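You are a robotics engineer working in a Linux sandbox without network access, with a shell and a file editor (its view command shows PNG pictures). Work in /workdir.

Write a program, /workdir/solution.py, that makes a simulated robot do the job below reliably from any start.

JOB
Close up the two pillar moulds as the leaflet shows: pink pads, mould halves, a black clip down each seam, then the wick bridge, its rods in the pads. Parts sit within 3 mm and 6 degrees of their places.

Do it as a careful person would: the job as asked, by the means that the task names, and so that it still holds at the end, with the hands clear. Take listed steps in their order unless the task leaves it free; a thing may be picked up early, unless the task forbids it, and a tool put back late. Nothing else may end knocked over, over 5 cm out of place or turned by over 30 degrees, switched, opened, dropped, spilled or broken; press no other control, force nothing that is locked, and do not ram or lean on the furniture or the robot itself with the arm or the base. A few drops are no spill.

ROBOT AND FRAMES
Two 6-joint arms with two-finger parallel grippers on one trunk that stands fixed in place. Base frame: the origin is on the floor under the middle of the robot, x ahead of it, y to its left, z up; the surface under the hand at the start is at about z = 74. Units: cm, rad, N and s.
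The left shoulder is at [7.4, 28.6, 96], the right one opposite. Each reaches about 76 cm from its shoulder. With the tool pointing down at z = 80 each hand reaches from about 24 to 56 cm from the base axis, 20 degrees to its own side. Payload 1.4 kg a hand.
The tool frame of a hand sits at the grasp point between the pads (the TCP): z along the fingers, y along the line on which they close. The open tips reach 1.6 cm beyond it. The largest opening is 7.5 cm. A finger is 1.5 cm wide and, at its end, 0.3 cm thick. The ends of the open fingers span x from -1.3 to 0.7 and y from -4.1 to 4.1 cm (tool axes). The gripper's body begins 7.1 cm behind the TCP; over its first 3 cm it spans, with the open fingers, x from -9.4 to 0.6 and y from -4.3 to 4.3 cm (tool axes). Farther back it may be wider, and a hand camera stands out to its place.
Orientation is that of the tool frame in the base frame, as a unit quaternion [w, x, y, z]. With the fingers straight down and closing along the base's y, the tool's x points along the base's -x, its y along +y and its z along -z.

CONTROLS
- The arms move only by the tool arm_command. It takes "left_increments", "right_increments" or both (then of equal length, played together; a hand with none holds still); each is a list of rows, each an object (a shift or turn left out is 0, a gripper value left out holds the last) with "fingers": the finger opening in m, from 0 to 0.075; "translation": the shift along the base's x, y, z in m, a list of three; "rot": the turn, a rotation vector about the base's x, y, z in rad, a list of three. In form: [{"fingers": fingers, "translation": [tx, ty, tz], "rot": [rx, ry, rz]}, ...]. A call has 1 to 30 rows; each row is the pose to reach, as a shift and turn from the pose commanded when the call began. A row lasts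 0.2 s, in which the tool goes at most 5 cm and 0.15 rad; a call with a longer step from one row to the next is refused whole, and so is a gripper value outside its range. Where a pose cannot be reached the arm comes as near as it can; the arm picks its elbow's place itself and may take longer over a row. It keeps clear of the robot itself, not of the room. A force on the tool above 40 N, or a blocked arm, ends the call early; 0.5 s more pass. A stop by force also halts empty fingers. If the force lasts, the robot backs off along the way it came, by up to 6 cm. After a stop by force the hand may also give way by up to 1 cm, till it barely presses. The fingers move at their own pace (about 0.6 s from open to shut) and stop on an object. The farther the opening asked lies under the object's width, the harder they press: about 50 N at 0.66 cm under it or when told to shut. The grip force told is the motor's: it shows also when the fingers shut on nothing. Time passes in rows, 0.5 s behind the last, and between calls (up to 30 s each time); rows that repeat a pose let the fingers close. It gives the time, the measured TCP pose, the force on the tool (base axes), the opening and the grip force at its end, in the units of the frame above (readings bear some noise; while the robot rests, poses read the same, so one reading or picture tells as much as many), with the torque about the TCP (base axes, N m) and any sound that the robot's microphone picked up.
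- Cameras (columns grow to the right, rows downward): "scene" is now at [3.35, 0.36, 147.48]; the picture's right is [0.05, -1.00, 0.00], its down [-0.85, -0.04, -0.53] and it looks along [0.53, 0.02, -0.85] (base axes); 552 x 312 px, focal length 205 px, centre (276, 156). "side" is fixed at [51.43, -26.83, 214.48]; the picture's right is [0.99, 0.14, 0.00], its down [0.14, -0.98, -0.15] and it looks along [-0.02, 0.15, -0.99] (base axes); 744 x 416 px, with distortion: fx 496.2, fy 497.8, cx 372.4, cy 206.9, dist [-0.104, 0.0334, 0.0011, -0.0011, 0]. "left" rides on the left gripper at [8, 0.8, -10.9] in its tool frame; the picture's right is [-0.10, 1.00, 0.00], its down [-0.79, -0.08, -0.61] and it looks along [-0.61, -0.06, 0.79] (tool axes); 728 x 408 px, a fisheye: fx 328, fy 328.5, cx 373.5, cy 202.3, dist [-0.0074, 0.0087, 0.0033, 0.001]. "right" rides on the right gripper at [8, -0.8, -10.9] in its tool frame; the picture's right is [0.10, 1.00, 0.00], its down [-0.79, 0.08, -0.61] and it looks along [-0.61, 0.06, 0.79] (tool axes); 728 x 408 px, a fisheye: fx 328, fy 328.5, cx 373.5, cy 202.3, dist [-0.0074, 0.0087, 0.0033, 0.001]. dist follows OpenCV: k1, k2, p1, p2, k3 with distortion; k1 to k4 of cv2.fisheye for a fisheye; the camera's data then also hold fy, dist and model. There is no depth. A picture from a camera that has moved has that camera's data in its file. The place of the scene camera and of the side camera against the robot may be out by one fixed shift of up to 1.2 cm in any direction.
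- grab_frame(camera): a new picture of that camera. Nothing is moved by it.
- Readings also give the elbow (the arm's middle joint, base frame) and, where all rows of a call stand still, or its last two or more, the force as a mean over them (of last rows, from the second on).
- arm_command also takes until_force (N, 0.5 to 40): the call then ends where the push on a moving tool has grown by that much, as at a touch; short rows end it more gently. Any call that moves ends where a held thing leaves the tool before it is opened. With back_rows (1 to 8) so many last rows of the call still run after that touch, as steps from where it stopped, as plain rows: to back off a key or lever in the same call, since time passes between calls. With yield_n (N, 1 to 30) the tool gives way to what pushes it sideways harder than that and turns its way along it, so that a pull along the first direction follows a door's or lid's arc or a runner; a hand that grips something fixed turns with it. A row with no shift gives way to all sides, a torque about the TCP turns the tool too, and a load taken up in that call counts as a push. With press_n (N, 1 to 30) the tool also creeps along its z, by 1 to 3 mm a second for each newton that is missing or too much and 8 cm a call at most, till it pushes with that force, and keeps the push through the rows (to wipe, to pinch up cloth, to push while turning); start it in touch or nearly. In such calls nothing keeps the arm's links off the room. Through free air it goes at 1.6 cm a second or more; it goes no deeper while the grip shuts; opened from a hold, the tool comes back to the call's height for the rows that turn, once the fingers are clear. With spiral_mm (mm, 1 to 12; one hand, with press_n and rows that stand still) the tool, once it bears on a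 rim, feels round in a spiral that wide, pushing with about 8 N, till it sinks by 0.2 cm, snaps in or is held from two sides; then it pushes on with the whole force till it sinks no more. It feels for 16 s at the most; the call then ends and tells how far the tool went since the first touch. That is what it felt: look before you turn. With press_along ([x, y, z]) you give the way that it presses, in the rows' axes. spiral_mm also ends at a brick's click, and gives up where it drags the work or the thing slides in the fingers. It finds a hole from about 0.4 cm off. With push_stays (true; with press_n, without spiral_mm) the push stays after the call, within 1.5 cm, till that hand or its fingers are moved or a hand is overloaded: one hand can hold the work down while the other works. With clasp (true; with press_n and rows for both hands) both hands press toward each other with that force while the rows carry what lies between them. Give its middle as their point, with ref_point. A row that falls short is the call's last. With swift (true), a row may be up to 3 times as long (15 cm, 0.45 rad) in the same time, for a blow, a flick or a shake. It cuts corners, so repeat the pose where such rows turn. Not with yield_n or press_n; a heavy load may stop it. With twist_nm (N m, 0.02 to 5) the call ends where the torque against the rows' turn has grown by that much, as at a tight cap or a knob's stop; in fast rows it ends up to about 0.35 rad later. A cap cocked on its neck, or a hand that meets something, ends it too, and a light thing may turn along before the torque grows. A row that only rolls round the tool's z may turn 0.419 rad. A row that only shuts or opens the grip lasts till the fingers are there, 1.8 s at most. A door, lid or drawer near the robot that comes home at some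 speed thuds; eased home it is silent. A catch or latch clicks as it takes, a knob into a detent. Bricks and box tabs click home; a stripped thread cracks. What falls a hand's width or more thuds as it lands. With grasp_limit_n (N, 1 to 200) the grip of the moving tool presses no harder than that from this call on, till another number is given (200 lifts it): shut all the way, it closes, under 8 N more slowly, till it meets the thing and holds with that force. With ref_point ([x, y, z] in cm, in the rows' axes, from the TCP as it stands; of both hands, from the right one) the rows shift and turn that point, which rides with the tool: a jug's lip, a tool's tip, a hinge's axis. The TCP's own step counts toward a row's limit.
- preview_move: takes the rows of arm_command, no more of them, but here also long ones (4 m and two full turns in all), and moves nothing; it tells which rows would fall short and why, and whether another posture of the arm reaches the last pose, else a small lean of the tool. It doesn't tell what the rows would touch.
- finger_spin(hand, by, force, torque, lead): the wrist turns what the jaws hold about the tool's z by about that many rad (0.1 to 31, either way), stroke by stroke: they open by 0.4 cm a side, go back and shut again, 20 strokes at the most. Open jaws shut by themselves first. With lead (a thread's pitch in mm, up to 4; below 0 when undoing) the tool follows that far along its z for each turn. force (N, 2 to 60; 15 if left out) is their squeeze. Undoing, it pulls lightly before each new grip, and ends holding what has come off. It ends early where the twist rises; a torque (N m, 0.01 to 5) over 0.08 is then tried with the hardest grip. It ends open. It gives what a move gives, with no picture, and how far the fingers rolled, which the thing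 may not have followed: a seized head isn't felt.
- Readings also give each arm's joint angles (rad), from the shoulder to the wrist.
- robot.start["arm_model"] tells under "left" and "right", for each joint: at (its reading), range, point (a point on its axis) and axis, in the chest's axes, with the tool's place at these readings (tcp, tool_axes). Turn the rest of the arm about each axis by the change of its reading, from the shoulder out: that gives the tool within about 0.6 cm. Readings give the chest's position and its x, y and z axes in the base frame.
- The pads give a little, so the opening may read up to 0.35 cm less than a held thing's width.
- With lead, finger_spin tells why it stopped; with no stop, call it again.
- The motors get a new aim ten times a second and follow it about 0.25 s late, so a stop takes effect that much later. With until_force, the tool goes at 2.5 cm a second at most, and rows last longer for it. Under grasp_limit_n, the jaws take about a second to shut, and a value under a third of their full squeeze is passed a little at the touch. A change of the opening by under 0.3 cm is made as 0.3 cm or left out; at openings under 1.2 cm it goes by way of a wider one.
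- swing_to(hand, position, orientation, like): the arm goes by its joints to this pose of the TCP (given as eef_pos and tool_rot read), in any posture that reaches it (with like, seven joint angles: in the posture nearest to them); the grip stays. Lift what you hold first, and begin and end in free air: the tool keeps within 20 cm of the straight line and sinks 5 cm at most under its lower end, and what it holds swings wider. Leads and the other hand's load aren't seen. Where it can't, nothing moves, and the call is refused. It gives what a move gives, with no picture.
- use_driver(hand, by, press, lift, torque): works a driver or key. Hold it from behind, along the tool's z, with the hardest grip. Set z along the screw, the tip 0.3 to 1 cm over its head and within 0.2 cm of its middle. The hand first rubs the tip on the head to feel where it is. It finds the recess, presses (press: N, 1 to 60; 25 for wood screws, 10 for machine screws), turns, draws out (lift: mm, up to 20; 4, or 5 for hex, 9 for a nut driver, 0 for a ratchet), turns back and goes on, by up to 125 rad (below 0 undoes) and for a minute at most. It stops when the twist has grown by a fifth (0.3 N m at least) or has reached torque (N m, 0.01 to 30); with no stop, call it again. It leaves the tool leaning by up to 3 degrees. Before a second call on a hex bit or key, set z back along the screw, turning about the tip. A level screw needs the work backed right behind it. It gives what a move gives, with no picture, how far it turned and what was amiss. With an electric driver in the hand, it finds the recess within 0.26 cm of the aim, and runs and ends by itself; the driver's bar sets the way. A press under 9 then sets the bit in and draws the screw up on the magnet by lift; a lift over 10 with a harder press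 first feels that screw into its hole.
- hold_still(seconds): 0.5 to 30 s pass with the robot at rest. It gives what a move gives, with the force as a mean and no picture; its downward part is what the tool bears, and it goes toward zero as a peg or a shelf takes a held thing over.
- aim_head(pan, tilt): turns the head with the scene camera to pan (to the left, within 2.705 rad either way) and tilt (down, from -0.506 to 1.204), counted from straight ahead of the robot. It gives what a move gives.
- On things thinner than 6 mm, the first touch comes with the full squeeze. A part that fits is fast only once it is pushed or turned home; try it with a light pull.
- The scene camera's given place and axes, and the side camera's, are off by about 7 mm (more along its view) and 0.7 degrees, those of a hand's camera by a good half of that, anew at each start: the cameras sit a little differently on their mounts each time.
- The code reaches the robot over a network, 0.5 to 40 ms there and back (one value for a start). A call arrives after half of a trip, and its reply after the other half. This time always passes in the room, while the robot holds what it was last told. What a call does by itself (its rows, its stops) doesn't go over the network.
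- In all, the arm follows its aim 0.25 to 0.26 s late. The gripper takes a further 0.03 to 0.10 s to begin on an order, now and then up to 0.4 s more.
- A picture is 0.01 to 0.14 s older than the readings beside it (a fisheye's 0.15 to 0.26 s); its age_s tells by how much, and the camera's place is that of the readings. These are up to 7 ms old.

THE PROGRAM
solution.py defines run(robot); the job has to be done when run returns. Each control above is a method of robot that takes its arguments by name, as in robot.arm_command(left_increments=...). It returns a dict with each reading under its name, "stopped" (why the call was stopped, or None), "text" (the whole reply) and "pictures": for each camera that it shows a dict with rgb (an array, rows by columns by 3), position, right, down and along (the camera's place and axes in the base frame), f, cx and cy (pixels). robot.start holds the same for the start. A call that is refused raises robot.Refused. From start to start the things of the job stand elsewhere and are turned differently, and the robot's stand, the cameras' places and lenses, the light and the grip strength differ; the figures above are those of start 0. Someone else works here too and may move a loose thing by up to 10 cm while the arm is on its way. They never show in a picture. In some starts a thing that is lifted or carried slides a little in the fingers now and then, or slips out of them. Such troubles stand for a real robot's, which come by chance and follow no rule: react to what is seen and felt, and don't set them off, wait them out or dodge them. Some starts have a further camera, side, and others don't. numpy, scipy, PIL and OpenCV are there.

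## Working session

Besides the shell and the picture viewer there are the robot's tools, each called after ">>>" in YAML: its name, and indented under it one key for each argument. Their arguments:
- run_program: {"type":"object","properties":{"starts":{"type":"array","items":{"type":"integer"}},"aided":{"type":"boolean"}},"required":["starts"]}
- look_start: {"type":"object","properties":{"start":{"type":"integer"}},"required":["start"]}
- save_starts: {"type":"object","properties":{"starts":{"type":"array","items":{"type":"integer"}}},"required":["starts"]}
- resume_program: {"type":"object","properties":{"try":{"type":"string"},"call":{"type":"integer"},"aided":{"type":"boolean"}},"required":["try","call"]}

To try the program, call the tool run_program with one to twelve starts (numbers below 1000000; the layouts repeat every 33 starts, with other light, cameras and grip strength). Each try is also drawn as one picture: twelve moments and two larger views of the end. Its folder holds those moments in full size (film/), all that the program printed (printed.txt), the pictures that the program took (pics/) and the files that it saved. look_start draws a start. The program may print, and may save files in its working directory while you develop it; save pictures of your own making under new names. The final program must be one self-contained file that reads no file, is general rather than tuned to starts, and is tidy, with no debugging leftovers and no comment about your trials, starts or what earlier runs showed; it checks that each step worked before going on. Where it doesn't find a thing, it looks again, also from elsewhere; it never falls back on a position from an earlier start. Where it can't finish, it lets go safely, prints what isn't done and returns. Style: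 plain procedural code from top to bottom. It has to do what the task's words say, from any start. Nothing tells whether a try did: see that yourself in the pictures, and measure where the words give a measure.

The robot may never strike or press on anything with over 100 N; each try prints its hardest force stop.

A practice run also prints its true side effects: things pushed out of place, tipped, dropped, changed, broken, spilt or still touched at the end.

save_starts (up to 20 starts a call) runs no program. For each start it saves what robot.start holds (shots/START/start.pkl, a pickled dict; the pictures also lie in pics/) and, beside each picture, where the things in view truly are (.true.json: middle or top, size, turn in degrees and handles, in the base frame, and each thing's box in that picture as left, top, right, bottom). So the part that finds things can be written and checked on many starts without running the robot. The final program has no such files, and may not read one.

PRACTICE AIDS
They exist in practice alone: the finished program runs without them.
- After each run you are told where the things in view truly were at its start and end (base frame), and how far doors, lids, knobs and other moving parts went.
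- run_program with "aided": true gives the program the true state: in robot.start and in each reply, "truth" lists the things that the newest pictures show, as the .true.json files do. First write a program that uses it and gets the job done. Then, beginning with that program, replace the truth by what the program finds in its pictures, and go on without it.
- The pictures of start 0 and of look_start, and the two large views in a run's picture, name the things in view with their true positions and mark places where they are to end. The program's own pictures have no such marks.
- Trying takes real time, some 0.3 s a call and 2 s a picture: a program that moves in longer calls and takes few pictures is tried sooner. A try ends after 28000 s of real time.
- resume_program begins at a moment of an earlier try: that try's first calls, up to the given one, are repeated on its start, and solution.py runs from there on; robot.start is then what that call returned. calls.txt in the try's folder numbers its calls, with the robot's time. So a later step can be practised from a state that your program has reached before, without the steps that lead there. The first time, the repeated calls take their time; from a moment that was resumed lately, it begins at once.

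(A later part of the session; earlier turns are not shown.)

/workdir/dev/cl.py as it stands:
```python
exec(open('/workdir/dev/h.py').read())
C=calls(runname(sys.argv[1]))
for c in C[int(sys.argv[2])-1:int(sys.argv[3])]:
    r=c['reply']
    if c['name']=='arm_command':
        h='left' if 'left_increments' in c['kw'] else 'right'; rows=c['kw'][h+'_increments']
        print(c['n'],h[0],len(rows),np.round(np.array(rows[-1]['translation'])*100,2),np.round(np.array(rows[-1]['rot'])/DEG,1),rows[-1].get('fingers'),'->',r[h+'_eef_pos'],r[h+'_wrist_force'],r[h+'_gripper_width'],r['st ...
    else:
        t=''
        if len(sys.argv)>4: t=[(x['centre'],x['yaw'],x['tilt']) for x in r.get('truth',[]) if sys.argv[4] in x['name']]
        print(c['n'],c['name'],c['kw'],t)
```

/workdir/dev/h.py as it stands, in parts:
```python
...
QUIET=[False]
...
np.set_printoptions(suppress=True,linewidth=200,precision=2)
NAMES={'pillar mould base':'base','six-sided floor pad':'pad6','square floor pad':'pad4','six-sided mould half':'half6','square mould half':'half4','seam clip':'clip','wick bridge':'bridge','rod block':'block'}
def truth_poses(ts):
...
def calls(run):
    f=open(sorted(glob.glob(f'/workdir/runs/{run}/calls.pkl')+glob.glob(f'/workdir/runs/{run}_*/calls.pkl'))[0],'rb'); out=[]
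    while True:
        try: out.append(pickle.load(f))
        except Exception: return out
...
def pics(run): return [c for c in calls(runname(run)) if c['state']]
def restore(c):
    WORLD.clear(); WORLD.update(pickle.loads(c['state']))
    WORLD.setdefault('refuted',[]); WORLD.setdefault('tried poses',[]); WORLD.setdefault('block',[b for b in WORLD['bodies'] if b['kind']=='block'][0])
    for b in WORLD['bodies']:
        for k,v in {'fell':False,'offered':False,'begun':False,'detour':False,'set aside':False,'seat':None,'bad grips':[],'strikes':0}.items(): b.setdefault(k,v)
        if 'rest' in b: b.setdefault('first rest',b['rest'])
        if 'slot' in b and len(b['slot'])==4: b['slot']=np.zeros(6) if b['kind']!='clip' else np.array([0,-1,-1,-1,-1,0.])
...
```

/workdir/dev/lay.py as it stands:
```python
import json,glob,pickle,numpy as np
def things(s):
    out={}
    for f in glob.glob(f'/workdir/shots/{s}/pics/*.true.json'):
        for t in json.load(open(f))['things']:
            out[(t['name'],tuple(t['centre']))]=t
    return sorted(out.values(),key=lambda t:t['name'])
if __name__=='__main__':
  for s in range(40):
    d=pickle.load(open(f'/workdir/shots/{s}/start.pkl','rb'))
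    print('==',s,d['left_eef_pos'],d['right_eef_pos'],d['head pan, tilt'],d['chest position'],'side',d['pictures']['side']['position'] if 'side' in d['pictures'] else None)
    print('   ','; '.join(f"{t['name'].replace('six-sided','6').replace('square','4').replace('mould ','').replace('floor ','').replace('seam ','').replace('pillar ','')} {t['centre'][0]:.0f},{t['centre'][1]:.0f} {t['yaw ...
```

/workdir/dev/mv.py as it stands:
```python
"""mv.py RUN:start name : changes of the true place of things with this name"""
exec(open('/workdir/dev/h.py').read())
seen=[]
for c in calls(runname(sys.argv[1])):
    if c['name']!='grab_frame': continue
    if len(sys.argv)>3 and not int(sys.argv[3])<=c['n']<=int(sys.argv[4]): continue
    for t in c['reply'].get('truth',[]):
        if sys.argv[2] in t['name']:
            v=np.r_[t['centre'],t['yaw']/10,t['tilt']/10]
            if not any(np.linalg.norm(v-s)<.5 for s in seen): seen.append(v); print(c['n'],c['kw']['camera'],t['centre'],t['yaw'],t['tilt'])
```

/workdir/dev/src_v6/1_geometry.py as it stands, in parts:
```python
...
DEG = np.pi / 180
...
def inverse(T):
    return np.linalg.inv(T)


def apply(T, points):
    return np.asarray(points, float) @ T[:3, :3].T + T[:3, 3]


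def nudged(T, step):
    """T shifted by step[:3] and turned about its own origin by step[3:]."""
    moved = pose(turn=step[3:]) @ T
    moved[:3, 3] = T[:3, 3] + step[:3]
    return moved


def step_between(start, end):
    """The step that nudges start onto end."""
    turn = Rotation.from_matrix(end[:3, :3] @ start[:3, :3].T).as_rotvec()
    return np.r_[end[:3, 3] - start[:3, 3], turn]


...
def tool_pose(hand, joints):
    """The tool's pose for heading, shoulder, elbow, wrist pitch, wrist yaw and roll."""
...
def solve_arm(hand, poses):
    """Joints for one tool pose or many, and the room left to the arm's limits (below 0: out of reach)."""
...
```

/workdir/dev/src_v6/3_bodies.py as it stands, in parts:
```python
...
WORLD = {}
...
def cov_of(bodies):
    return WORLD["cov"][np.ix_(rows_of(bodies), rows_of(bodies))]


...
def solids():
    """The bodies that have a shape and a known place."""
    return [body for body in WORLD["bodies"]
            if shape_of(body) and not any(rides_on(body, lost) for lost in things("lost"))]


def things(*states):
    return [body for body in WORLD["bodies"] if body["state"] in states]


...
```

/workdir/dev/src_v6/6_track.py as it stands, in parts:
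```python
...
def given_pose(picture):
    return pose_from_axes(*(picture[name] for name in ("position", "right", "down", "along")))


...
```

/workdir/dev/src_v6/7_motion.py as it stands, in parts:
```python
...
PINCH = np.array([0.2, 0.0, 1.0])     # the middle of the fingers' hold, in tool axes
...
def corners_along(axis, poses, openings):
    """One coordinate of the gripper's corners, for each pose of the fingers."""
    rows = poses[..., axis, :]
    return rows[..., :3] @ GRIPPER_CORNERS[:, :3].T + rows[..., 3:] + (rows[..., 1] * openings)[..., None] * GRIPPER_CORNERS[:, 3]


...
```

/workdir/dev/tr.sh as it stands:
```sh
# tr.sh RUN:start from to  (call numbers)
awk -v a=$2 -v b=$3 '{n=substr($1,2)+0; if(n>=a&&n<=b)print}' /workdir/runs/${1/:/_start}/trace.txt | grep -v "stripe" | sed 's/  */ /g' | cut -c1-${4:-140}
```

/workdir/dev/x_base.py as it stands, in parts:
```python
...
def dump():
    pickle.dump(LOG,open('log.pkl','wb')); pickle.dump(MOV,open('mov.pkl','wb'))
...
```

View /workdir/v/a.png

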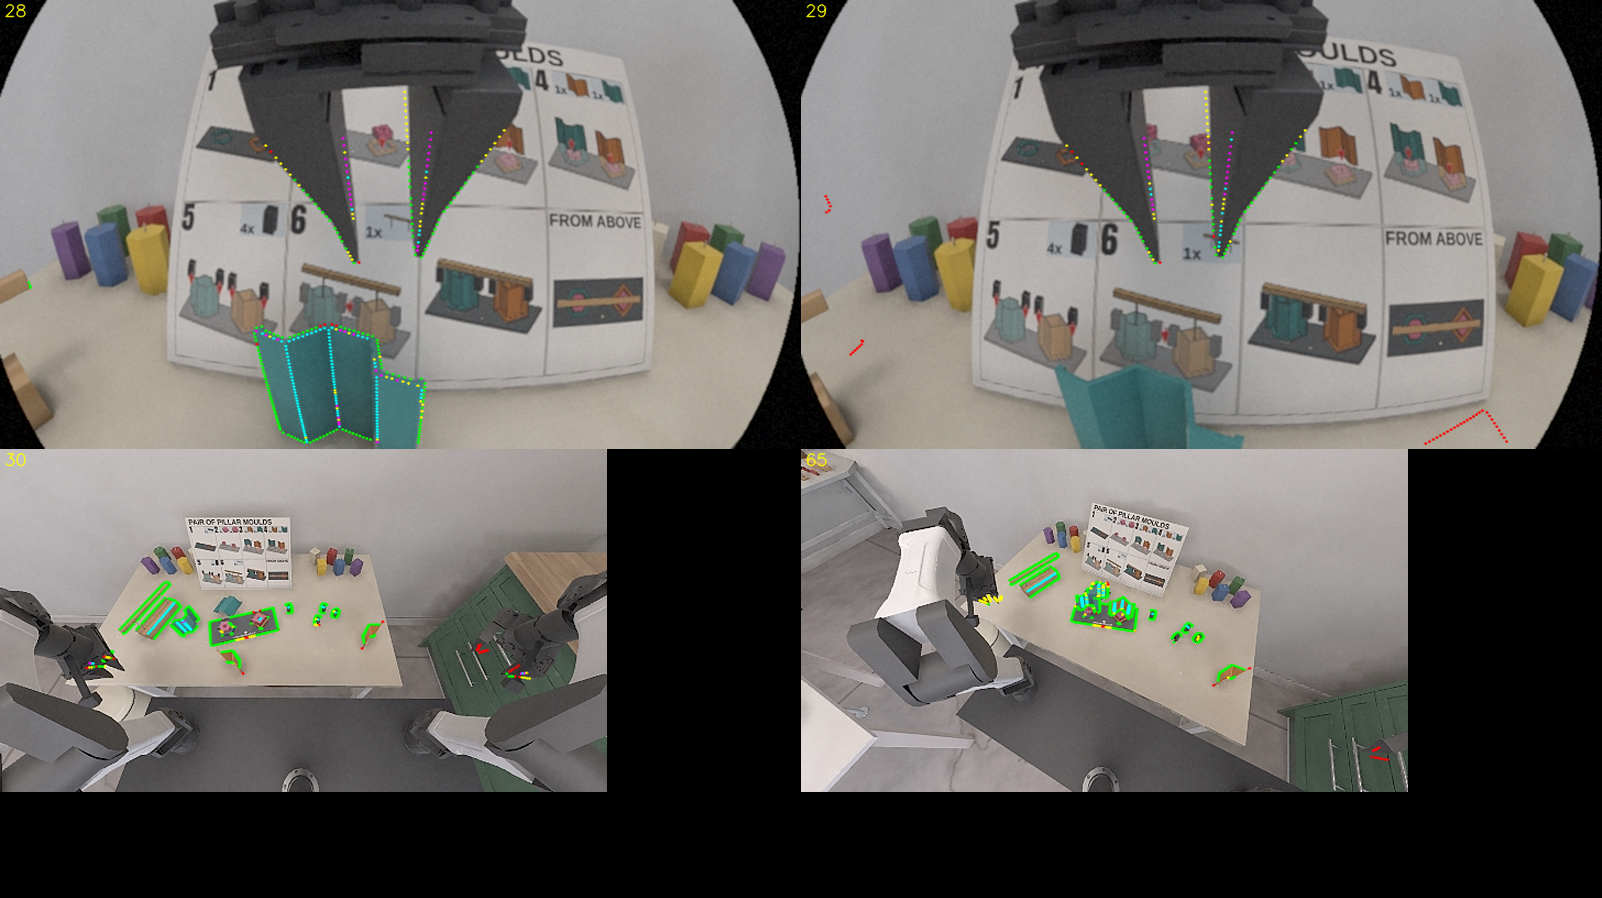

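```bash
cd /workdir/dev; cat > /tmp/t.py <<'E'
exec(open('/workdir/dev/h.py').read())
np.set_printoptions(precision=3)
C=calls('014_start49'); P=pics('014:49'); restore(P[28]); cmd=WORLD['arms']['left']['command']
for c in C[64:73]:
    r=c['reply']
    if 'left_joint angles' in r: print(c['n'],r['clock'],r['left_joint angles'],r['left_torque'],r['left_elbow'])
print(solve_arm('left',cmd))
for row in C[67]['kw']['left_increments']:
    T=nudged(cmd,np.r_[np.array(row['translation'])*100,row['rot']]); print(T[:3,3],*solve_arm('left',T))
print(corners_along(0,T,2.3).round(1),corners_along(2,T,2.3).round(1))
print([t for c in C[:80] for t in c['reply'].get('truth',[]) if 'leaf' in t['name']][:1]); print(C[67]['reply']['text'][:300])
cl=WORLD['clutter']; print(cl[abs(cl[:,1]-28)<1.5])
E
python /tmp/t.py
```

```text
65 100.9 [0.021, 0.941, 0.0, 0.841, 0.892, 1.583, 0.223] [0.0, 0.0, -0.05] [29.32, 29.52, 111.6]
66 101.6 [0.019, 0.941, 0.0, 0.841, 0.892, 1.581, 0.223] [0.03, -0.01, -0.01] [29.29, 29.49, 111.51]
68 104.2 [0.024, 1.299, 0.0, 0.361, 1.206, 1.639, 0.257] [0.0, 0.12, -0.02] [33.4, 29.29, 103.11]
70 106.2 [0.023, 1.257, 0.0, 0.403, 1.164, 1.637, 0.257] [0.0, -0.09, 0.0] [33.12, 29.39, 104.21]
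71 107.3 [0.023, 1.257, 0.0, 0.405, 1.168, 1.637, 0.257] [0.03, -0.05, 0.0] [33.12, 29.39, 104.21]
72 109.2 [0.023, 1.14, 0.0, 0.508, 1.141, 1.637, 0.257] [-0.01, -0.1, 0.01] [32.0, 29.42, 107.1]
73 113.1 [-0.792, -0.241, 0.0, 1.911, 1.196, 1.578, 0.007] [0.11, -0.05, 0.06] [3.0, 26.91, 121.6]
(array([-0.017,  0.951,  0.836,  0.892, -0.014, -0.231]), np.float64(0.10106705532687883))
[61.54  28.404 88.045] [-0.016  0.984  0.787  0.93  -0.019 -0.233] 0.08335022382068971
[61.465 28.611 87.119] [-0.015  1.059  0.672  1.015 -0.029 -0.237] 0.04733431287266789
[61.39  28.818 86.193] [-0.014  1.158  0.508  1.125 -0.039 -0.242] 0.010549067615706065
[61.353 28.921 85.73 ] [-0.013  1.241  0.357  1.215 -0.044 -0.244] -0.008129498609528696
[61.353 28.921 85.73 ] [-0.013  1.241  0.357  1.215 -0.044 -0.244] -0.008129498722169259
[61.471 28.809 85.209] [-0.018  1.248  0.363  1.202 -0.055 -0.252] -0.007635977893882995
[61.555 28.724 84.819] [-0.022  1.254  0.368  1.193 -0.064 -0.257] -0.007248533076256791
[61.609 28.668 84.559] [-0.024  1.257  0.371  1.186 -0.069 -0.261] -0.006981997671488216
[61.636 28.639 84.429] [-0.025  1.259  0.373  1.183 -0.072 -0.262] -0.00684625856589065
[61.636 28.639 84.429] [-0.025  1.259  0.373  1.183 -0.072 -0.262] -0.00684625856589065
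[61.8 61.2 62.8 62.1 70.2 67.7 59.9 57.3 51.1 50.  49.1 48. ] [82.7 82.7 83.  83.  93.2 93.  90.4 90.2 90.9 90.8 92.2 92.1]
[{'name': 'leaflet', 'centre': [76.7, 26.3, 87.3], 'size': [42.0, 19.3, 26.5], 'yaw': -89.0, 'tilt': 0, 'foot_top_z': [74.0, 100.5]}]
clock: 104.2
left_eef_pos: [60.81, 28.71, 82.62]
left_tool_rot: [0.141, -0.12, 0.983, 0.014]
left_wrist_force: [7.1, 0.1, -1.1]
left_torque: [0.0, 0.12, -0.02]
left_gripper_width: 2.31
left_grip_force: 0.0
left_joint angles: [0.024, 1.299, 0.0, 0.361, 1.206, 1.639, 0.257]
left_elbow: [33.4, 29.29, 1
[[ 72.     28.     77.66 ]
 [ 73.     28.     79.174]
 [ 74.     28.     80.32 ]
 [ 75.     28.     81.834]
 [ 76.     28.     83.348]
 [ 77.     28.     84.494]
 [ 78.     28.     85.248]
 [ 79.     28.     86.008]
 [ 80.     28.     87.154]
 [ 81.     28.     88.3  ]
 [ 82.     28.     89.814]
 [ 83.     28.     91.328]
 [ 84.     28.     92.842]
 [ 85.     28.     94.356]
 [ 86.     28.     95.871]
 [ 87.     28.     97.771]
 [ 88.     28.     99.671]
 [ 89.     28.    101.571]]
```

```bash
cd /workdir/dev; cat > eye.py <<'E'
"""eye.py RUN:start a b : eye error estimate per picture"""
exec(open('/workdir/dev/h.py').read())
QUIET[0]=True
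P=pics(sys.argv[1]); K=np.repeat([10,1/DEG],3)
for i in range(int(sys.argv[2]),int(sys.argv[3])+1,int(sys.argv[4]) if len(sys.argv)>4 else 1):
    cam=P[i]['kw']['camera']; restore(P[i+1]); e=WORLD['eyes'][cam]
    print(i,cam,(step_between(np.eye(4),e['T'])*K).round(1),'sd',(np.sqrt(np.diag(cov_of([e])))*K).round(1),' '.join(f"{b['kind'][-5:]}{b['seen']}/{b['agrees']:.1f}" for b in solids() if b['seen']>3 and b['kind']!='fingers')[:110])
E
python eye.py 014:49 1 25 4; python eye.py 014:49 26 34;  python cl.py 014:49 60 64 | cut -c1-200; sh tr.sh 014:49 64 72
```

```text
1 left [-3.9 13.8 -2.1 -1.1 -5.1  2.6] sd [4.5 3.7 0.4 0.1 0.1 0.6] base560/0.7 block81/1.0 pad662/0.9 half697/1.0 half473/1.0 half668/1.0  clip19/1.0
5 left [-5.  11.2 -0.3 -0.2 -5.3  2.8] sd [4.2 3.7 0.3 0.1 0.1 0.6] base506/0.7 block15/0.9 pad661/0.9 half6153/0.9 half474/1.0 half636/1.0
9 left [ 0.5 -3.4 -2.1  5.6  0.1  2.4] sd [3.1 3.  0.5 0.1 0.1 0.5] base234/0.9 pad651/0.9 half6107/1.0 half491/0.8 half626/1.0 ridge5/1.0
13 left [-9.9  1.8  7.1 -4.2 -0.6  2.7] sd [2.6 3.4 0.6 0.2 0.2 0.5] pad472/0.9 half496/1.0  clip25/0.8
17 left [-7.5  4.1 10.1 -4.3 -0.5  2.8] sd [2.5 3.2 0.5 0.2 0.2 0.6] pad471/0.9 half477/1.0
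21 left [ 4.   4.6 -1.5 -4.7  2.7  2.9] sd [2.4 2.3 0.3 0.1 0.1 0.4] base323/0.8 pad618/0.8 pad451/0.9 half4139/1.0  clip14/1.0  clip46/1.0  clip56/0.8
25 left [ 4.   4.4 -1.5 -4.7  2.6  2.9] sd [2.4 2.3 0.3 0.1 0.1 0.4] base319/0.8 pad624/0.9 pad452/0.9 half4131/0.9  clip16/1.0  clip46/1.0  clip56/0.8
26 left [ 3.8  4.5 -1.3 -4.6  2.7  3. ] sd [2.4 2.3 0.3 0.1 0.1 0.4] base329/0.8 pad629/0.9 pad421/0.9 half4120/0.9  clip14/1.0  clip46/1.0  clip56/0.8
27 left [ 3.8  4.3 -1.2 -4.5  2.6  2.9] sd [2.3 2.3 0.3 0.1 0.1 0.4] base366/0.8 pad622/0.9 pad444/0.8 half4139/0.9  clip42/1.0  clip56/0.8
28 left [ 0.1  2.3 -7.2  0.  -4.6  3.1] sd [2.  2.7 1.2 0.3 0.2 0.5] half6121/0.9 ridge5/1.0
29 left [-0.9  2.9 -4.2 -0.3 -3.2  2.9] sd [5.3 5.5 5.2 1.4 1.4 1.4] base20/0.0 block8/0.0 ridge6/0.0
30 scene [ 0.5 -5.3 -4.4 -0.4  0.2 -0.5] sd [3.5 3.  1.7 0.2 0.2 0.4] base108/0.8 block54/1.0 pad65/0.8 half438/0.9 half661/1.0 half428/0.9  clip16/0.8  clip20/1.0  clip16/1.0  cli
31 scene [-1.  -4.3 -5.8 -0.4  0.5 -0.3] sd [2.4 2.6 1.4 0.2 0.2 0.3] base107/0.9 block54/1.0 pad64/0.6 half439/0.8 half656/1.0 half427/0.9  clip17/0.8  clip20/1.0  clip17/1.0  cli
32 scene [-2.9 -2.3 -6.9 -0.4  0.3 -0.3] sd [1.7 2.1 1.4 0.1 0.2 0.2] base106/0.8 block51/1.0 pad66/0.9 half438/0.9 half659/1.0 half426/0.9  clip15/0.8  clip20/1.0  clip15/0.9  cli
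33 left [12.9  3.  -7.4 -4.9  2.8  3.2] sd [2.  2.2 0.5 0.1 0.1 0.3] base214/0.8 block11/1.0 pad613/0.9 pad44/0.9 half485/0.9 half6156/0.8 ridge46/1.0
34 left [12.6  2.5 -5.9 -4.8  3.   3.8] sd [1.9 2.2 0.5 0.1 0.1 0.3] base215/0.8 pad627/1.0 pad410/0.9 half482/0.9 half6131/0.8
60 grab_frame {'camera': 'left'} 
61 l 3 [0.22 0.09 0.6 ] [-0.  -0.2  0. ] None -> [48.98, 18.46, 77.97] [-0.5, -0.3, 0.8] 3.81 None
62 l 3 [0. 0. 0.] [0. 0. 0.] 0.05 -> [48.97, 18.45, 77.96] [-2.4, -0.1, 0.0] 5.0 None
63 l 7 [ 0.02 -0.01  3.5 ] [0. 0. 0.] None -> [48.93, 18.38, 81.01] [-6.0, 2.5, -0.1] 5.0 None
64 grab_frame {'camera': 'left'} 
[64 p27 t95] seated pad4 [ 0.2 0.3 0.8 -0.6 -0.3 -0.5] 44 0.82
[64 p27 t95] JOB rear six-sided half
[64 p27 t95] plan half6 loose left tilt 24 extra 0.0 cost 0.58 direct 0.58 pick 0.0 seat 0.02 None
[69 p29 t104] nearby base 9 loose 20 0.0 7 0.0 [1.26 0.43]
[69 p29 t104] nearby half6 13 loose 141 0.07 144 0.07 [2.66 0.1 ]
[69 p29 t104] forget half6 13
[69 p29 t104] search half6 0.22 [53.3 28.7 74. ]
[72 p29 t109] SETBACK something has been moved
[72 p29 t109] JOB rear six-sided half
```

```bash
cd /workdir/dev; cat > t_eye0.py <<'E'
exec(open('/workdir/dev/h.py').read())
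import os
QUIET[0]=True; out={}
for run in sorted(os.listdir('/workdir/runs')):
    if run[:3] not in sys.argv[1:]: continue
    P=pics(run)
    for i in range(len(P)-1):
        cam=P[i]['kw']['camera']
        if cam=='scene': continue
        restore(P[i+1]); e=WORLD['eyes'][cam]
        good=sum(b['seen'] for b in things('loose','seated') if b['agrees']>.7)
        st=pickle.loads(P[i]['state']); q=st['joints'][cam]
        rd=given_pose(P[i]['reply']['pictures'][cam])@inverse(e['mount'])
        out.setdefault((run,cam),[]).append(dict(i=i,q=q,T=e['T'],rd=rd,good=good,cov=cov_of([e]),held=bool([b for b in st['bodies'] if b['state']=='held'])))
pickle.dump(out,open(f'/tmp/eye{sys.argv[1]}.pkl','wb'))
E
export OMP_NUM_THREADS=1; python t_eye0.py 013 & python t_eye0.py 014; wait
cat > t_eye1.py <<'E'
exec(open('/workdir/dev/h.py').read())
D={**pickle.load(open('/tmp/eye013.pkl','rb')),**pickle.load(open('/tmp/eye014.pkl','rb'))}
def jac(h,q):
    T=tool_pose(h,q); return np.array([step_between(np.eye(4),inverse(T)@tool_pose(h,q+d*1e-4))/1e-4 for d in np.eye(6)]).T
K=np.repeat([1,1/DEG],3); res={}; pars=[]
for (run,h),L in D.items():
    S=[]
    for a in L:
        if a['good']>80:
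            if S and np.linalg.norm(a['q']-S[-1]['q'])<.5: S[-1]=a
            else: S.append(a)
    if len(S)<7: continue
    E=np.array([step_between(np.eye(4),a['T']) for a in S]); Q=[solve_arm(h,a['rd'])[0] for a in S]; J=np.array([jac(h,q) for q in Q]); I=np.tile(np.eye(6),(len(S),1,1))
    Wd=np.array([block_diag(a['rd'][:3,:3].T,np.zeros((3,0))) for a in S])
    W=np.array([1/.2]*3+[1/(.5*DEG)]*3); c=np.array([.7]*3+[2*DEG]*3); j=np.array([.5,.5,.5,3,3,3])*DEG
    for name,A,sd in (('tool',I,c),('joints',J,j),('both',np.concatenate([I,J],2),np.r_[c,j]),('both+world',np.concatenate([I,J,Wd],2),np.r_[c,j,.5,.5,.3])):
        loo=[]
        for k in list(range(len(S)))+[-1]:
            m=np.arange(len(S))!=k; M=(A[m]*W[:,None]).reshape(-1,len(sd)); x=np.linalg.solve(M.T@M+np.diag(sd**-2.),M.T@(E[m]*W).ravel())
            if k>=0: loo.append((E[k]-A[k]@x)*K)
        res.setdefault(name,[]).extend(loo)
    pars.append(x*np.r_[K,[1/DEG]*6,1,1,1])
for n,r in res.items(): r=np.array(r); print(n,len(r),r.std(0),np.percentile(abs(r),99,axis=0))
pars=np.array(pars); print(pars.mean(0),'\n',pars.std(0)); print(pars[:8])
E
python t_eye1.py
```

```text
tool 641 [0.44 0.39 0.26 1.75 1.57 0.67] [1.31 1.21 0.95 5.57 4.81 2.35]
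joints 641 [0.52 0.4  0.29 0.52 0.57 0.31] [1.47 1.28 1.03 1.35 1.44 0.97]
both 641 [0.35 0.34 0.22 0.51 0.46 0.3 ] [1.04 1.04 0.77 1.32 1.41 1.02]
both+world 641 [0.23 0.2  0.17 0.36 0.4  0.27] [0.69 0.72 0.53 0.86 1.36 0.89]
[-0.02  0.16 -0.17 -0.07  0.01 -0.31  0.18  0.25  0.06 -0.05  0.4  -0.47 -0.02  0.02 -0.02] 
 [0.41 0.25 0.44 0.25 0.29 0.71 0.4  0.22 0.34 2.   1.49 1.7  0.8  0.3  0.1 ]
[[-0.17  0.32 -0.97 -0.39 -0.23 -1.02  0.    0.08  0.34 -4.16  1.38 -1.84 -1.37  0.27 -0.08]
 [-0.05 -0.08  0.05 -0.32  0.2  -1.69 -0.21  0.34 -0.45  2.74 -1.54 -3.92  0.93 -0.35 -0.03]
 [-0.49 -0.11 -0.41 -0.32 -0.73 -0.27 -0.21 -0.23  0.19 -2.48 -2.02 -0.75 -1.29 -0.52 -0.04]
 [-0.68 -0.09  0.28 -0.03 -0.   -2.14  0.75  0.14  0.01  1.18  2.08 -4.94  0.49  0.14 -0.22]
 [ 0.16  0.46  0.1  -0.16  0.05  0.11  0.49  0.28  0.6  -0.93  0.41  0.88 -0.36  0.06  0.05]
 [-0.25  0.22  0.08 -0.32 -0.18  0.05 -0.12  0.05 -0.53 -0.57  0.74  0.41 -0.04  0.81 -0.23]
 [-0.73  0.13  0.58 -0.26  0.01  0.48  0.6   0.38  0.15  3.17  2.    1.27  1.42  0.22 -0.04]
 [-0.16  0.28  0.22 -0.23 -0.05 -0.08  0.08  0.05  0.12 -0.89 -0.28  0.22 -0.73 -0.14 -0.1 ]]
```

```bash
cd /workdir/dev; cat > /tmp/t.py <<'E'
exec(open('/workdir/dev/h.py').read())
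import os
out=[]
for run in sorted(os.listdir('/workdir/runs')):
    if run[:3] not in sys.argv[1:]: continue
    for c in pics(run):
        h=c['kw']['camera']
        if h=='scene': continue
        st=pickle.loads(c['state']); a=st['arms'][h]; q,room=solve_arm(h,a['command'])
        out.append((run,c['n'],q[2],st['joints'][h][3],room,step_between(a['command'],a['eye']['reading'])))
pickle.dump(out,open(f'/tmp/lag{sys.argv[1]}.pkl','wb'))
E
export OMP_NUM_THREADS=1; python /tmp/t.py 013 012 & python /tmp/t.py 014; wait; python - <<'E'
import pickle,numpy as np
np.set_printoptions(precision=2,suppress=True,linewidth=200)
L=pickle.load(open('/tmp/lag013.pkl','rb'))+pickle.load(open('/tmp/lag014.pkl','rb'))
e=np.array([l[2] for l in L]); g=np.array([l[5] for l in L])
for a,b in ((0,.3),(.3,.4),(.4,.45),(.45,.5),(.5,.6),(.6,.8),(.8,1.2),(1.2,4)):
    m=(e>=a)&(e<b)
    if m.any(): print(a,b,m.sum(),np.percentile(g[m,2],[0,5,50,95,100]))
for l in L:
    if l[5][2]<-.95: print(l[0],l[1],np.round(l[2:5],3),l[5][:3])
E
```

```text
0 0.3 3 [0.51 0.53 0.69 0.83 0.85]
0.3 0.4 13 [-1.81 -1.39  0.    0.99  1.19]
0.4 0.45 32 [-3.11 -1.38 -0.1   0.4   0.67]
0.45 0.5 42 [-1.13 -0.98  0.1   0.64  0.82]
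0.5 0.6 40 [-1.12 -0.72  0.09  0.48  1.02]
0.6 0.8 514 [-1.98 -0.71  0.13  0.62  1.4 ]
0.8 1.2 2464 [-2.18 -0.63  0.23  0.6   2.72]
1.2 4 3298 [-2.06 -0.52  0.19  0.51  3.12]
012_start1 15 [0.58 0.58 0.03] [-0.3  -0.08 -1.12]
012_start1 39 [0.45 0.45 0.  ] [-0.26 -0.01 -0.96]
012_start1 47 [1.72 1.72 0.66] [-1.2   0.22 -2.06]
012_start1 49 [1.72 1.72 0.66] [-0.14 -0.18 -1.21]
012_start1 51 [1.76 1.76 0.7 ] [-0.16 -0.23 -1.18]
012_start1 53 [1.77 1.77 0.7 ] [-0.21 -0.3  -1.19]
012_start1 55 [1.77 1.77 0.71] [-0.2  -0.22 -1.18]
012_start1 63 [1.76 1.76 0.69] [-0.23 -0.25 -1.16]
012_start1 65 [1.76 1.76 0.7 ] [-0.14 -0.26 -1.21]
012_start1 73 [1.76 1.76 0.7 ] [-0.09 -0.28 -1.1 ]
012_start1 75 [1.77 1.77 0.71] [-0.24 -0.27 -1.14]
012_start1 77 [1.77 1.77 0.71] [-0.23 -0.29 -1.22]
012_start1 86 [1.78 1.78 0.72] [-0.09 -0.34 -1.77]
012_start1 89 [2.3  2.33 0.12] [ 0.1  -0.52 -1.07]
012_start1 91 [2.21 2.23 0.16] [ 0.04 -0.35 -1.1 ]
012_start1 93 [2.24 2.25 0.17] [ 0.09 -0.43 -1.01]
012_start1 96 [2.19 2.22 0.17] [-0.34 -0.36 -1.53]
012_start1 98 [1.28 1.31 0.33] [ 0.02 -0.52 -1.1 ]
012_start1 100 [1.29 1.32 0.33] [-0.03 -0.31 -1.13]
012_start1 102 [1.27 1.31 0.32] [-0.01 -0.21 -1.  ]
012_start1 104 [1.28 1.31 0.33] [ 0.06 -0.26 -0.99]
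012_start1 106 [1.28 1.31 0.33] [-0.06 -0.3  -1.04]
012_start1 108 [1.29 1.32 0.33] [-0.01 -0.29 -1.08]
012_start1 114 [1.28 1.32 0.33] [-0.36 -0.28 -1.67]
012_start1 126 [ 0.41  0.42 -0.  ] [-0.   -0.21 -1.25]
012_start1 128 [0.45 0.48 0.  ] [-0.08 -0.18 -1.02]
012_start1 133 [0.45 0.47 0.  ] [-0.47 -0.36 -3.11]
012_start1 136 [2.71 2.73 0.32] [-0.03 -0.19 -1.21]
012_start1 138 [2.61 2.63 0.38] [-0.13 -0.28 -1.16]
012_start1 143 [2.58 2.62 0.38] [-0.21 -0.52 -1.31]
012_start1 145 [1.51 1.54 0.22] [-0.15 -0.21 -1.13]
012_start1 147 [1.5  1.52 0.2 ] [-0.08 -0.41 -1.01]
012_start1 149 [1.56 1.57 0.21] [ 0.03 -0.44 -0.99]
012_start1 152 [1.47 1.49 0.15] [-0.24 -0.35 -1.66]
012_start1 154 [0.77 0.81 0.08] [-0.02 -0.39 -0.98]
012_start1 156 [0.81 0.86 0.09] [-0.26 -0.25 -1.08]
012_start1 169 [0.85 0.9  0.11] [-0.15 -0.29 -1.79]
012_start1 178 [0.72 0.75 0.06] [-0.32 -0.24 -1.98]
012_start1 470 [0.99 1.   0.17] [-0.24  0.11 -0.95]
012_start13 191 [0.85 0.86 0.1 ] [-0.24  0.23 -0.97]
012_start16 59 [ 0.38  0.36 -0.01] [-0.44  0.14 -1.11]
012_start16 74 [0.92 0.94 0.14] [-0.26  0.1  -0.96]
012_start17 49 [0.93 0.94 0.14] [-0.36  0.08 -0.97]
012_start17 73 [0.87 0.88 0.12] [-0.23  0.18 -1.02]
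012_start25 126 [0.81 0.82 0.09] [-0.17  0.23 -1.02]
012_start25 468 [0.87 0.88 0.12] [-0.19 -0.18 -1.04]
013_start1 15 [0.59 0.58 0.03] [-0.3  -0.05 -1.01]
013_start1 37 [0.5  0.48 0.01] [-0.27 -0.03 -0.98]
013_start1 40 [1.77 1.78 0.71] [-0.42 -0.11 -1.2 ]
013_start1 135 [0.46 0.52 0.  ] [-0.48  0.11 -1.13]
013_start1 159 [0.91 0.92 0.13] [-0.23  0.16 -0.98]
013_start1 562 [1.01 1.02 0.18] [-0.19  0.14 -0.97]
013_start17 43 [0.9  0.9  0.13] [-0.3   0.02 -0.97]
013_start21 333 [0.61 0.57 0.03] [-0.27 -0.07 -1.22]
014_start1 41 [0.48 0.48 0.01] [-0.35 -0.08 -1.07]
014_start1 123 [0.44 0.5  0.  ] [-0.57  0.07 -1.54]
014_start1 530 [1.02 1.04 0.18] [-0.7   0.19 -2.18]
014_start1 561 [1.45 1.45 0.45] [-0.72 -0.19 -1.07]
014_start1 563 [1.45 1.45 0.45] [-1.   -0.24 -1.34]
014_start1 579 [1.47 1.47 0.46] [-0.56 -0.54 -1.02]
014_start1 588 [1.37 1.37 0.39] [-0.65 -0.49 -1.  ]
014_start1 599 [1.39 1.4  0.4 ] [-1.06 -0.46 -1.15]
014_start36 215 [0.8  0.81 0.09] [-0.21  0.18 -1.06]
014_start37 399 [0.83 0.85 0.1 ] [-0.32  0.06 -1.03]
014_start40 6 [0.73 0.72 0.07] [-0.38  0.2  -1.29]
014_start40 58 [0.78 0.78 0.08] [-0.42  0.01 -1.25]
014_start49 69 [ 0.37  0.36 -0.01] [-0.83  0.07 -1.81]
014_start65 44 [0.83 0.85 0.1 ] [-0.42  0.32 -1.2 ]
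```

```bash
cd /workdir/dev; sh tr.sh 014:1 500 568 | grep -v "search\|JOB" | cut -c1-130; python mv.py 014:1 bridge 495 630;  python mv.py 014:1 block 495 630
```

```text
[501 p212 t734] pressed 0.0 [-0.2 0.5 -0.1] [-0.1 -0.1 -0.5] [2.7 0.1 4.7]
[505 p213 t739] seated clip [ 0.6 -0.1 -0.3 -0.1 2. -0.7] 39 0.89
[505 p213 t739] plan bridge stored left tilt 52 extra 0.4 cost 6.2 direct inf pick 0.2 seat 1.34 [ 32. -35.]
[510 p215 t752] miss [-0. 0. 2.6] [-6.2 3.4 -4.5] [-0.3 0.3 0.8]
[512 p216 t754] miss [-0. 0. 2.6] [-1.2 1.1 0.8] [ 1. -0.3 -0.5]
[514 p217 t757] miss [-0. 0. 0.] [ 0.4 -0.2 -1.8] [-0.4 -0.3 -0.1]
[515 p217 t759] closed 1.52
[516 p217 t761] REPLY stopped in row 8 (left hand): the held thing left the tool; the commanded pose is now the measured one stopp
[516 p217 t761] SETBACK stopped in row 8 (left hand): the held thing left the tool; the commanded pose is now the measured one
[516 p217 t761] SETBACK the part slipped out of the fingers
[519 p218 t766] plan bridge stored left tilt 52 extra 0.4 cost 6.37 direct inf pick 0.2 seat 1.34 [ 29. -26.]
[523 p220 t775] miss [-0.1 0.1 2.6] [-3. 3.6 -0.6] [0.4 0.4 0.3]
[525 p221 t778] miss [-0.1 0.1 2.6] [-1.5 0.2 -1.5] [-0.2 0. 0. ]
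[527 p222 t781] miss [-0. 0. 0.] [0. 1. 0.3] [ 0.2 -0.4 -0.5]
[528 p222 t782] closed 1.52
[530 p223 t784] nearby block 10 loose 177 0.13 173 0.94 [1.25 0. ]
[530 p223 t784] plan bridge held left tilt 0 extra 0.0 cost 4.84 direct inf pick 0.0 seat 1.32 [ 29. -26.]
[532 p224 t791] slid bridge 0.65 0.75 15 [ 7.4 0.2 -0.6 -0.2 3. -0. ]
[532 p224 t791] plan bridge held right tilt 20 extra 0.4 cost 2.57 direct 2.57 pick 0.0 seat 1.25 None
[534 p225 t796] slid bridge 0.42 0.53 95 [12.7 -3.5 -4.3 1.5 6.2 1.6]
[537 p225 t801] SETBACK something has been moved
[537 p225 t801] plan bridge held right tilt 20 extra 0.4 cost 2.58 direct 2.58 pick 0.0 seat 1.29 None
[539 p226 t803] nearby block 10 loose 27 0.0 27 0.0 [0. 0.]
[539 p226 t803] slid bridge 0.47 0.57 183 [-15.4 1.3 14.5 -0.7 -10.8 -0.8]
[542 p226 t808] SETBACK something has been moved
[542 p226 t808] plan bridge held right tilt 36 extra 0.3 cost 3.18 direct 3.18 pick 0.0 seat 0.15 None
[544 p227 t811] nearby block 10 loose 57 0.0 58 0.0 [0. 0.]
[544 p227 t811] slid bridge 0.39 0.55 76 [ 10.1 -1.2 -14.2 0.5 8.6 0.9]
[546 p228 t815] nearby block 10 loose 40 0.0 40 0.0 [0. 0.]
[546 p228 t815] miss [-0. -0.1 2.6] [ 2.6 -1. 4. ] [ 0.2 -0.5 -0.9]
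[548 p229 t818] nearby block 10 loose 36 0.0 36 0.0 [0. 0.]
[548 p229 t818] miss [-0. -0. 0.] [-0.4 -0.6 -0.6] [0.2 0.2 0.1]
[549 p229 t821] closed 1.52
[556 p230 t834] nearby block 10 loose 53 0.0 53 0.0 [0. 0.]
[556 p230 t834] plan bridge held right tilt 0 extra 0.0 cost 1.15 direct 1.15 pick 0.0 seat 1.15 None
[557 p230 t838] lagging (np.float64(1.8142409615064445), np.float64(0.06752719903278304))
[559 p231 t839] nearby base 9 loose 145 0.0 116 0.04 [1.05 0.31]
[559 p231 t839] nearby block 10 loose 110 0.02 105 0.01 [0.79 0.2 ]
[561 p232 t842] nearby base 9 loose 151 0.02 128 0.02 [0.84 0.05]
[561 p232 t842] nearby block 10 loose 114 0.02 116 0.01 [0.3 0.02]
[561 p232 t842] miss [ 0. -0. 9.8] [ 6.2 -0.5 5.4] [ 0.3 -1.3 0.3]
[563 p233 t845] nearby base 9 loose 169 0.0 136 0.0 [0.76 0.04]
[563 p233 t845] nearby block 10 loose 123 0.02 119 0.02 [0.02 0. ]
[563 p233 t845] miss [ 0. -0. 9.8] [4.2 0.5 3.3] [ 0.1 -0.8 0. ]
[565 p234 t848] nearby base 9 loose 145 0.07 63 0.15 [1.13 0.29]
[565 p234 t848] forget base 9
[565 p234 t848] nearby block 10 loose 142 0.01 142 0.02 [0.45 0.12]
[565 p234 t848] SETBACK something has been moved
[568 p235 t854] nearby block 10 loose 105 0.0 105 0.0 [0. 0.]
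[568 p235 t854] forget block 10
495 right [75.2, 11.9, 79.7] -37.0 2
530 left [73.6, 12.2, 80.4] -37.0 5
532 left [29.6, -24.6, 80.4] -120.0 4
556 right [28.6, -24.7, 83.4] -121.0 3
559 right [53.2, -21.6, 91.8] -136.0 10
561 right [54.0, -20.9, 91.5] -135.0 7
565 right [56.0, -20.6, 90.6] -136.0 4
568 scene [24.0, -49.9, 95.0] 137.0 25
575 right [53.6, -23.3, 91.6] -138.0 12
577 right [54.1, -22.3, 91.5] -137.0 10
588 right [53.5, -22.0, 92.6] -136.0 11
590 right [54.4, -20.8, 92.4] -135.0 8
599 right [53.1, -21.7, 92.9] -135.0 9
601 right [54.5, -20.6, 92.9] -135.0 6
610 right [54.2, -21.4, 94.6] -136.0 8
612 right [54.4, -20.4, 92.0] -135.0 6
614 right [54.1, -20.6, 87.2] -135.0 6
616 right [54.0, -20.9, 84.6] -136.0 5
618 right [53.9, -20.9, 82.8] -136.0 4
622 right [54.2, -21.1, 82.1] -136.0 4
626 right [56.0, -22.7, 80.5] -151.0 44
508 left [75.1, 11.8, 76.0] -37.0 0
530 left [73.3, 12.2, 76.1] -37.0 2
532 left [29.6, -24.4, 76.0] -119.0 0
556 right [28.5, -24.6, 78.9] -121.0 3
559 right [52.5, -22.0, 87.4] -136.0 13
561 right [53.6, -21.3, 87.0] -135.0 11
565 right [56.0, -20.9, 86.8] -136.0 3
568 scene [22.5, -48.6, 90.9] 137.0 28
575 right [52.9, -24.1, 87.1] -138.0 16
577 right [53.7, -23.0, 87.0] -138.0 13
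582 scene [22.3, -48.3, 90.0] 137.0 20
588 right [52.9, -22.6, 87.1] -136.0 5
590 right [54.1, -21.3, 86.9] -136.0 3
595 scene [21.8, -48.3, 89.8] 136.0 20
599 right [52.5, -22.3, 87.0] -135.0 3
604 scene [21.9, -48.2, 89.3] 137.0 18
610 right [66.4, -26.3, 76.5] 1.0 4
```

```bash
cd /workdir/dev; cat > t_lift.py <<'E'
exec(open('/workdir/dev/h.py').read())
import os
for run in sorted(os.listdir('/workdir/runs')):
    if run[:3] not in sys.argv[1:]: continue
    C=calls(run); prev=None
    def tr(c,n): return next((t for t in c['reply']['truth'] if t['name']==n),None)
    for k,c in enumerate(C):
        if not c['state'] or k<250: continue
        st=pickle.loads(c['state']); b=st['bodies'][-1]
        if b['kind']!='bridge': break
        if prev and prev[1]=='stored' and any(r.get('fingers')==0 for x in C[prev[0]:k] for v in x['kw'].values() if isinstance(v,list) for r in v[:1]) and C[prev[0]]['kw']['camera']!='scene' and not [x for x in st['bodies'] if x['state']=='held' and x is not b]:
            p=C[prev[0]]; h=p['kw']['camera']; a0,a1,b0,b1=tr(p,'wick bridge'),tr(c,'wick bridge'),tr(p,'rod block'),tr(c,'rod block')
            cl,lf=C[prev[0]+1]['reply'],C[prev[0]+2]['reply']; s=''
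            if b['state']=='held':
                g=inverse(b['rest']); q=apply(g,PINCH); sg=np.sign(g[0,0]); s=f"al{q[0]*sg:.0f} t{np.degrees(np.arcsin(-g[0,2]*sg)):.0f}"
            print(run[:3],run[9:],s,'tilt',a0 and a0['tilt'],a1 and a1['tilt'],'z0',a0 and a0['centre'][2],'br',a0 and a1 and np.subtract(a1['centre'],a0['centre']).round(1),'bl',b0 and b1 and np.subtract(b1['centre'],b0['centre']).round(1),'tcp',np.subtract(lf[h+'_eef_pos'],cl[h+'_eef_pos']).round(1),'F',lf[h+'_wrist_force'][2],(lf['stopped'] or '')[:17])
        prev=(k,b['state'])
E
export OMP_NUM_THREADS=1; python t_lift.py 013 011 > /tmp/a0 & python t_lift.py 012 014 > /tmp/a1; wait; cat /tmp/a0 /tmp/a1 | sed 's/  */ /g' | sort
```

```text
011 11 al9 t20 tilt 2 2 z0 79.7 br [-0.2 -0.1 3.5] bl [0. 0. 0.] tcp [-0.1 -0.1 3.5] F -2.1 
011 2 al-0 t4 tilt 2 2 z0 79.7 br [-0.1 -0.1 3.4] bl [0. 0. 0.] tcp [-0. -0. 3.4] F -1.7 
011 27 al-0 t-8 tilt 2 2 z0 79.7 br [-0.1 0.1 3.4] bl [0. 0. 0.] tcp [-0.1 0. 3.4] F -1.4 
011 3 al8 t20 tilt 2 2 z0 79.7 br [-0.2 0.1 3.5] bl [0. 0. 0.] tcp [-0.1 0. 3.5] F -2.1 
011 6 al6 t12 tilt 2 1 z0 79.7 br [-0.1 -0.1 3. ] bl [0. 0. 0.] tcp [ 0. -0. 3.] F -1.6 
011 7 al6 t36 tilt 2 2 z0 79.7 br [-0.3 0. 2.9] bl [-0.3 0. 0. ] tcp [-0.2 -0.1 3. ] F -1.4 
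011 9 al-0 t4 tilt 2 2 z0 79.7 br [-0.2 0. 3.5] bl [0. 0. 0.] tcp [-0.2 -0.2 3.5] F -2.5 
012 1 al9 t52 tilt 2 3 z0 79.7 br [-0.4 0.1 2.5] bl [-0.5 0.1 0. ] tcp [-0.3 0. 2.7] F -0.8 
012 10 al-0 t16 tilt 2 2 z0 79.7 br [-0.1 0. 3.2] bl [0. 0. 0.] tcp [-0. 0. 3.2] F -1.7 
012 11 al0 t4 tilt 2 2 z0 79.7 br [-0.1 0. 3.3] bl [0. 0. 0.] tcp [-0. 0. 3.3] F -2.2 
012 13 al0 t-8 tilt 2 1 z0 79.7 br [-0.1 -0.1 3.5] bl [0. 0. 0.] tcp [-0.1 -0. 3.5] F -1.0 
012 14 al0 t4 tilt 2 1 z0 79.7 br [-0.1 -0.1 3.2] bl [0. 0. 0.] tcp [-0. -0.1 3.2] F -0.7 
012 15 tilt 2 2 z0 79.7 br [0. 0. 0.] bl [0. 0. 0.] tcp [0. 0.1 0. ] F 0.1 
012 16 al6 t28 tilt 2 1 z0 79.7 br [-0.1 -0.1 2.9] bl [0. 0. 0.] tcp [0.1 0. 3. ] F -1.2 
012 17 tilt 2 3 z0 79.7 br [-0.1 0. 0. ] bl [ 0. -0.1 0. ] tcp [-0. -0.2 3.4] F -0.8 stopped in row 8 
012 18 al-0 t-1 tilt 2 2 z0 79.7 br [-0.1 0. 3.2] bl [0. 0. 0.] tcp [-0.1 0. 3.2] F -0.7 
012 25 al9 t20 tilt 2 2 z0 79.7 br [-0.1 -0.1 2.9] bl [-0.1 -0.1 0. ] tcp [-0. -0.1 3. ] F -1.6 
012 4 al-0 t-8 tilt 2 2 z0 79.7 br [0. 0. 3.1] bl [0. 0. 0.] tcp [-0.1 -0. 3.1] F -1.1 
013 1 al9 t52 tilt 2 2 z0 79.7 br [-0.4 0.1 2.3] bl [-0.4 0.2 0. ] tcp [-0.3 0.1 2.6] F -2.7 
013 12 al0 t4 tilt 2 2 z0 79.7 br [0. 0. 3.1] bl [0. 0. 0.] tcp [-0. 0. 3.2] F -0.6 
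013 12 tilt 2 2 z0 79.7 br [0. 0. 0.] bl [-0.1 0. 0. ] tcp [-0.1 -0.1 2.9] F 0.2 stopped in row 6 
013 17 al6 t11 tilt 2 1 z0 79.7 br [-0.1 -0.1 3.2] bl [ 0. -0.1 0. ] tcp [-0.1 -0.1 3.2] F -0.1 
013 20 al6 t12 tilt 2 2 z0 79.7 br [-0.2 0. 3.4] bl [-0.1 0. 0. ] tcp [-0.1 -0. 3.4] F -2.2 
013 21 al-0 t12 tilt 2 1 z0 79.7 br [0. 0. 3.] bl [0. 0. 0.] tcp [0. 0. 3.] F -1.7 
013 22 al-0 t4 tilt 2 1 z0 79.7 br [-0.1 0. 3.4] bl [0. 0. 0.] tcp [-0. -0.1 3.4] F -0.9 
013 23 al-0 t-1 tilt 2 2 z0 79.7 br [-0.1 -0.1 3.2] bl [0. 0. 0.] tcp [-0. -0.1 3.2] F -1.9 
013 24 al-0 t4 tilt 2 1 z0 79.7 br [-0.1 0. 3.4] bl [0. 0. 0.] tcp [-0. -0.1 3.3] F -0.6 
013 26 al0 t4 tilt 2 2 z0 79.7 br [-0.1 0. 3.4] bl [0. 0. 0.] tcp [-0. 0. 3.4] F -1.6 
013 28 al-0 t12 tilt 2 1 z0 79.7 br [0. 0. 3.8] bl [0. 0. 0.] tcp [ 0. -0. 3.8] F -0.8 
013 29 al-0 t4 tilt 2 2 z0 79.7 br [-0.1 0.1 3.1] bl [0. 0. 0.] tcp [-0. -0. 3.1] F -2.1 
013 30 al0 t8 tilt 2 1 z0 79.7 br [0. 0. 3.2] bl [0. 0. 0.] tcp [-0. -0. 3.2] F -1.9 
014 1 al9 t52 tilt 3 5 z0 79.7 br [-1.2 0.1 0.7] bl [-1.4 0.3 0.1] tcp [-0.8 0.2 1.3] F -2.5 
014 1 tilt 2 3 z0 79.7 br [-0.4 0.2 0. ] bl None tcp [-0.2 0. 2.6] F -1.6 stopped in row 8 
014 22 al0 t3 tilt 2 2 z0 79.7 br [-0.1 0. 3.5] bl [0. 0. 0.] tcp [-0.1 -0.1 3.5] F -1.8 
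014 36 al9 t20 tilt 2 1 z0 79.7 br [-0.3 0. 3.5] bl [-0.1 0. 0. ] tcp [-0.2 0.1 3.6] F -1.5 
014 37 al6 t36 tilt 2 2 z0 79.7 br [-0.1 0. 3.2] bl [-0.1 0. 0. ] tcp [-0. -0. 3.3] F -1.5 
014 40 al6 t36 tilt 2 2 z0 79.7 br [-0.2 0. 2.8] bl [-0.2 0. 0. ] tcp [-0.1 -0. 2.9] F -1.4 
014 43 al6 t12 tilt 2 2 z0 79.7 br [-0.2 -0.1 3.4] bl [0. 0. 0.] tcp [-0.1 -0. 3.4] F -1.0 
014 48 al0 t8 tilt 2 1 z0 79.7 br [-0.1 0. 3.3] bl [-0.1 0. 0. ] tcp [-0.1 0. 3.3] F -1.6 
014 58 al9 t20 tilt 2 2 z0 79.7 br [-0.1 -0.1 3.1] bl [-0.1 -0.1 0. ] tcp [0. 0. 3.2] F -1.9 
014 62 al-0 t4 tilt 2 1 z0 79.7 br [-0.1 0. 3.2] bl [0. 0. 0.] tcp [-0. 0. 3.2] F -2.5 
014 64 al6 t19 tilt 2 1 z0 79.7 br [-0.1 0. 3.3] bl [0. 0. 0.] tcp [-0.1 -0.1 3.3] F -2.1 
014 65 al6 t16 tilt 2 2 z0 79.7 br [-0.1 0. 3.2] bl [-0.1 0. 0. ] tcp [-0. -0.1 3.2] F -1.9 
```

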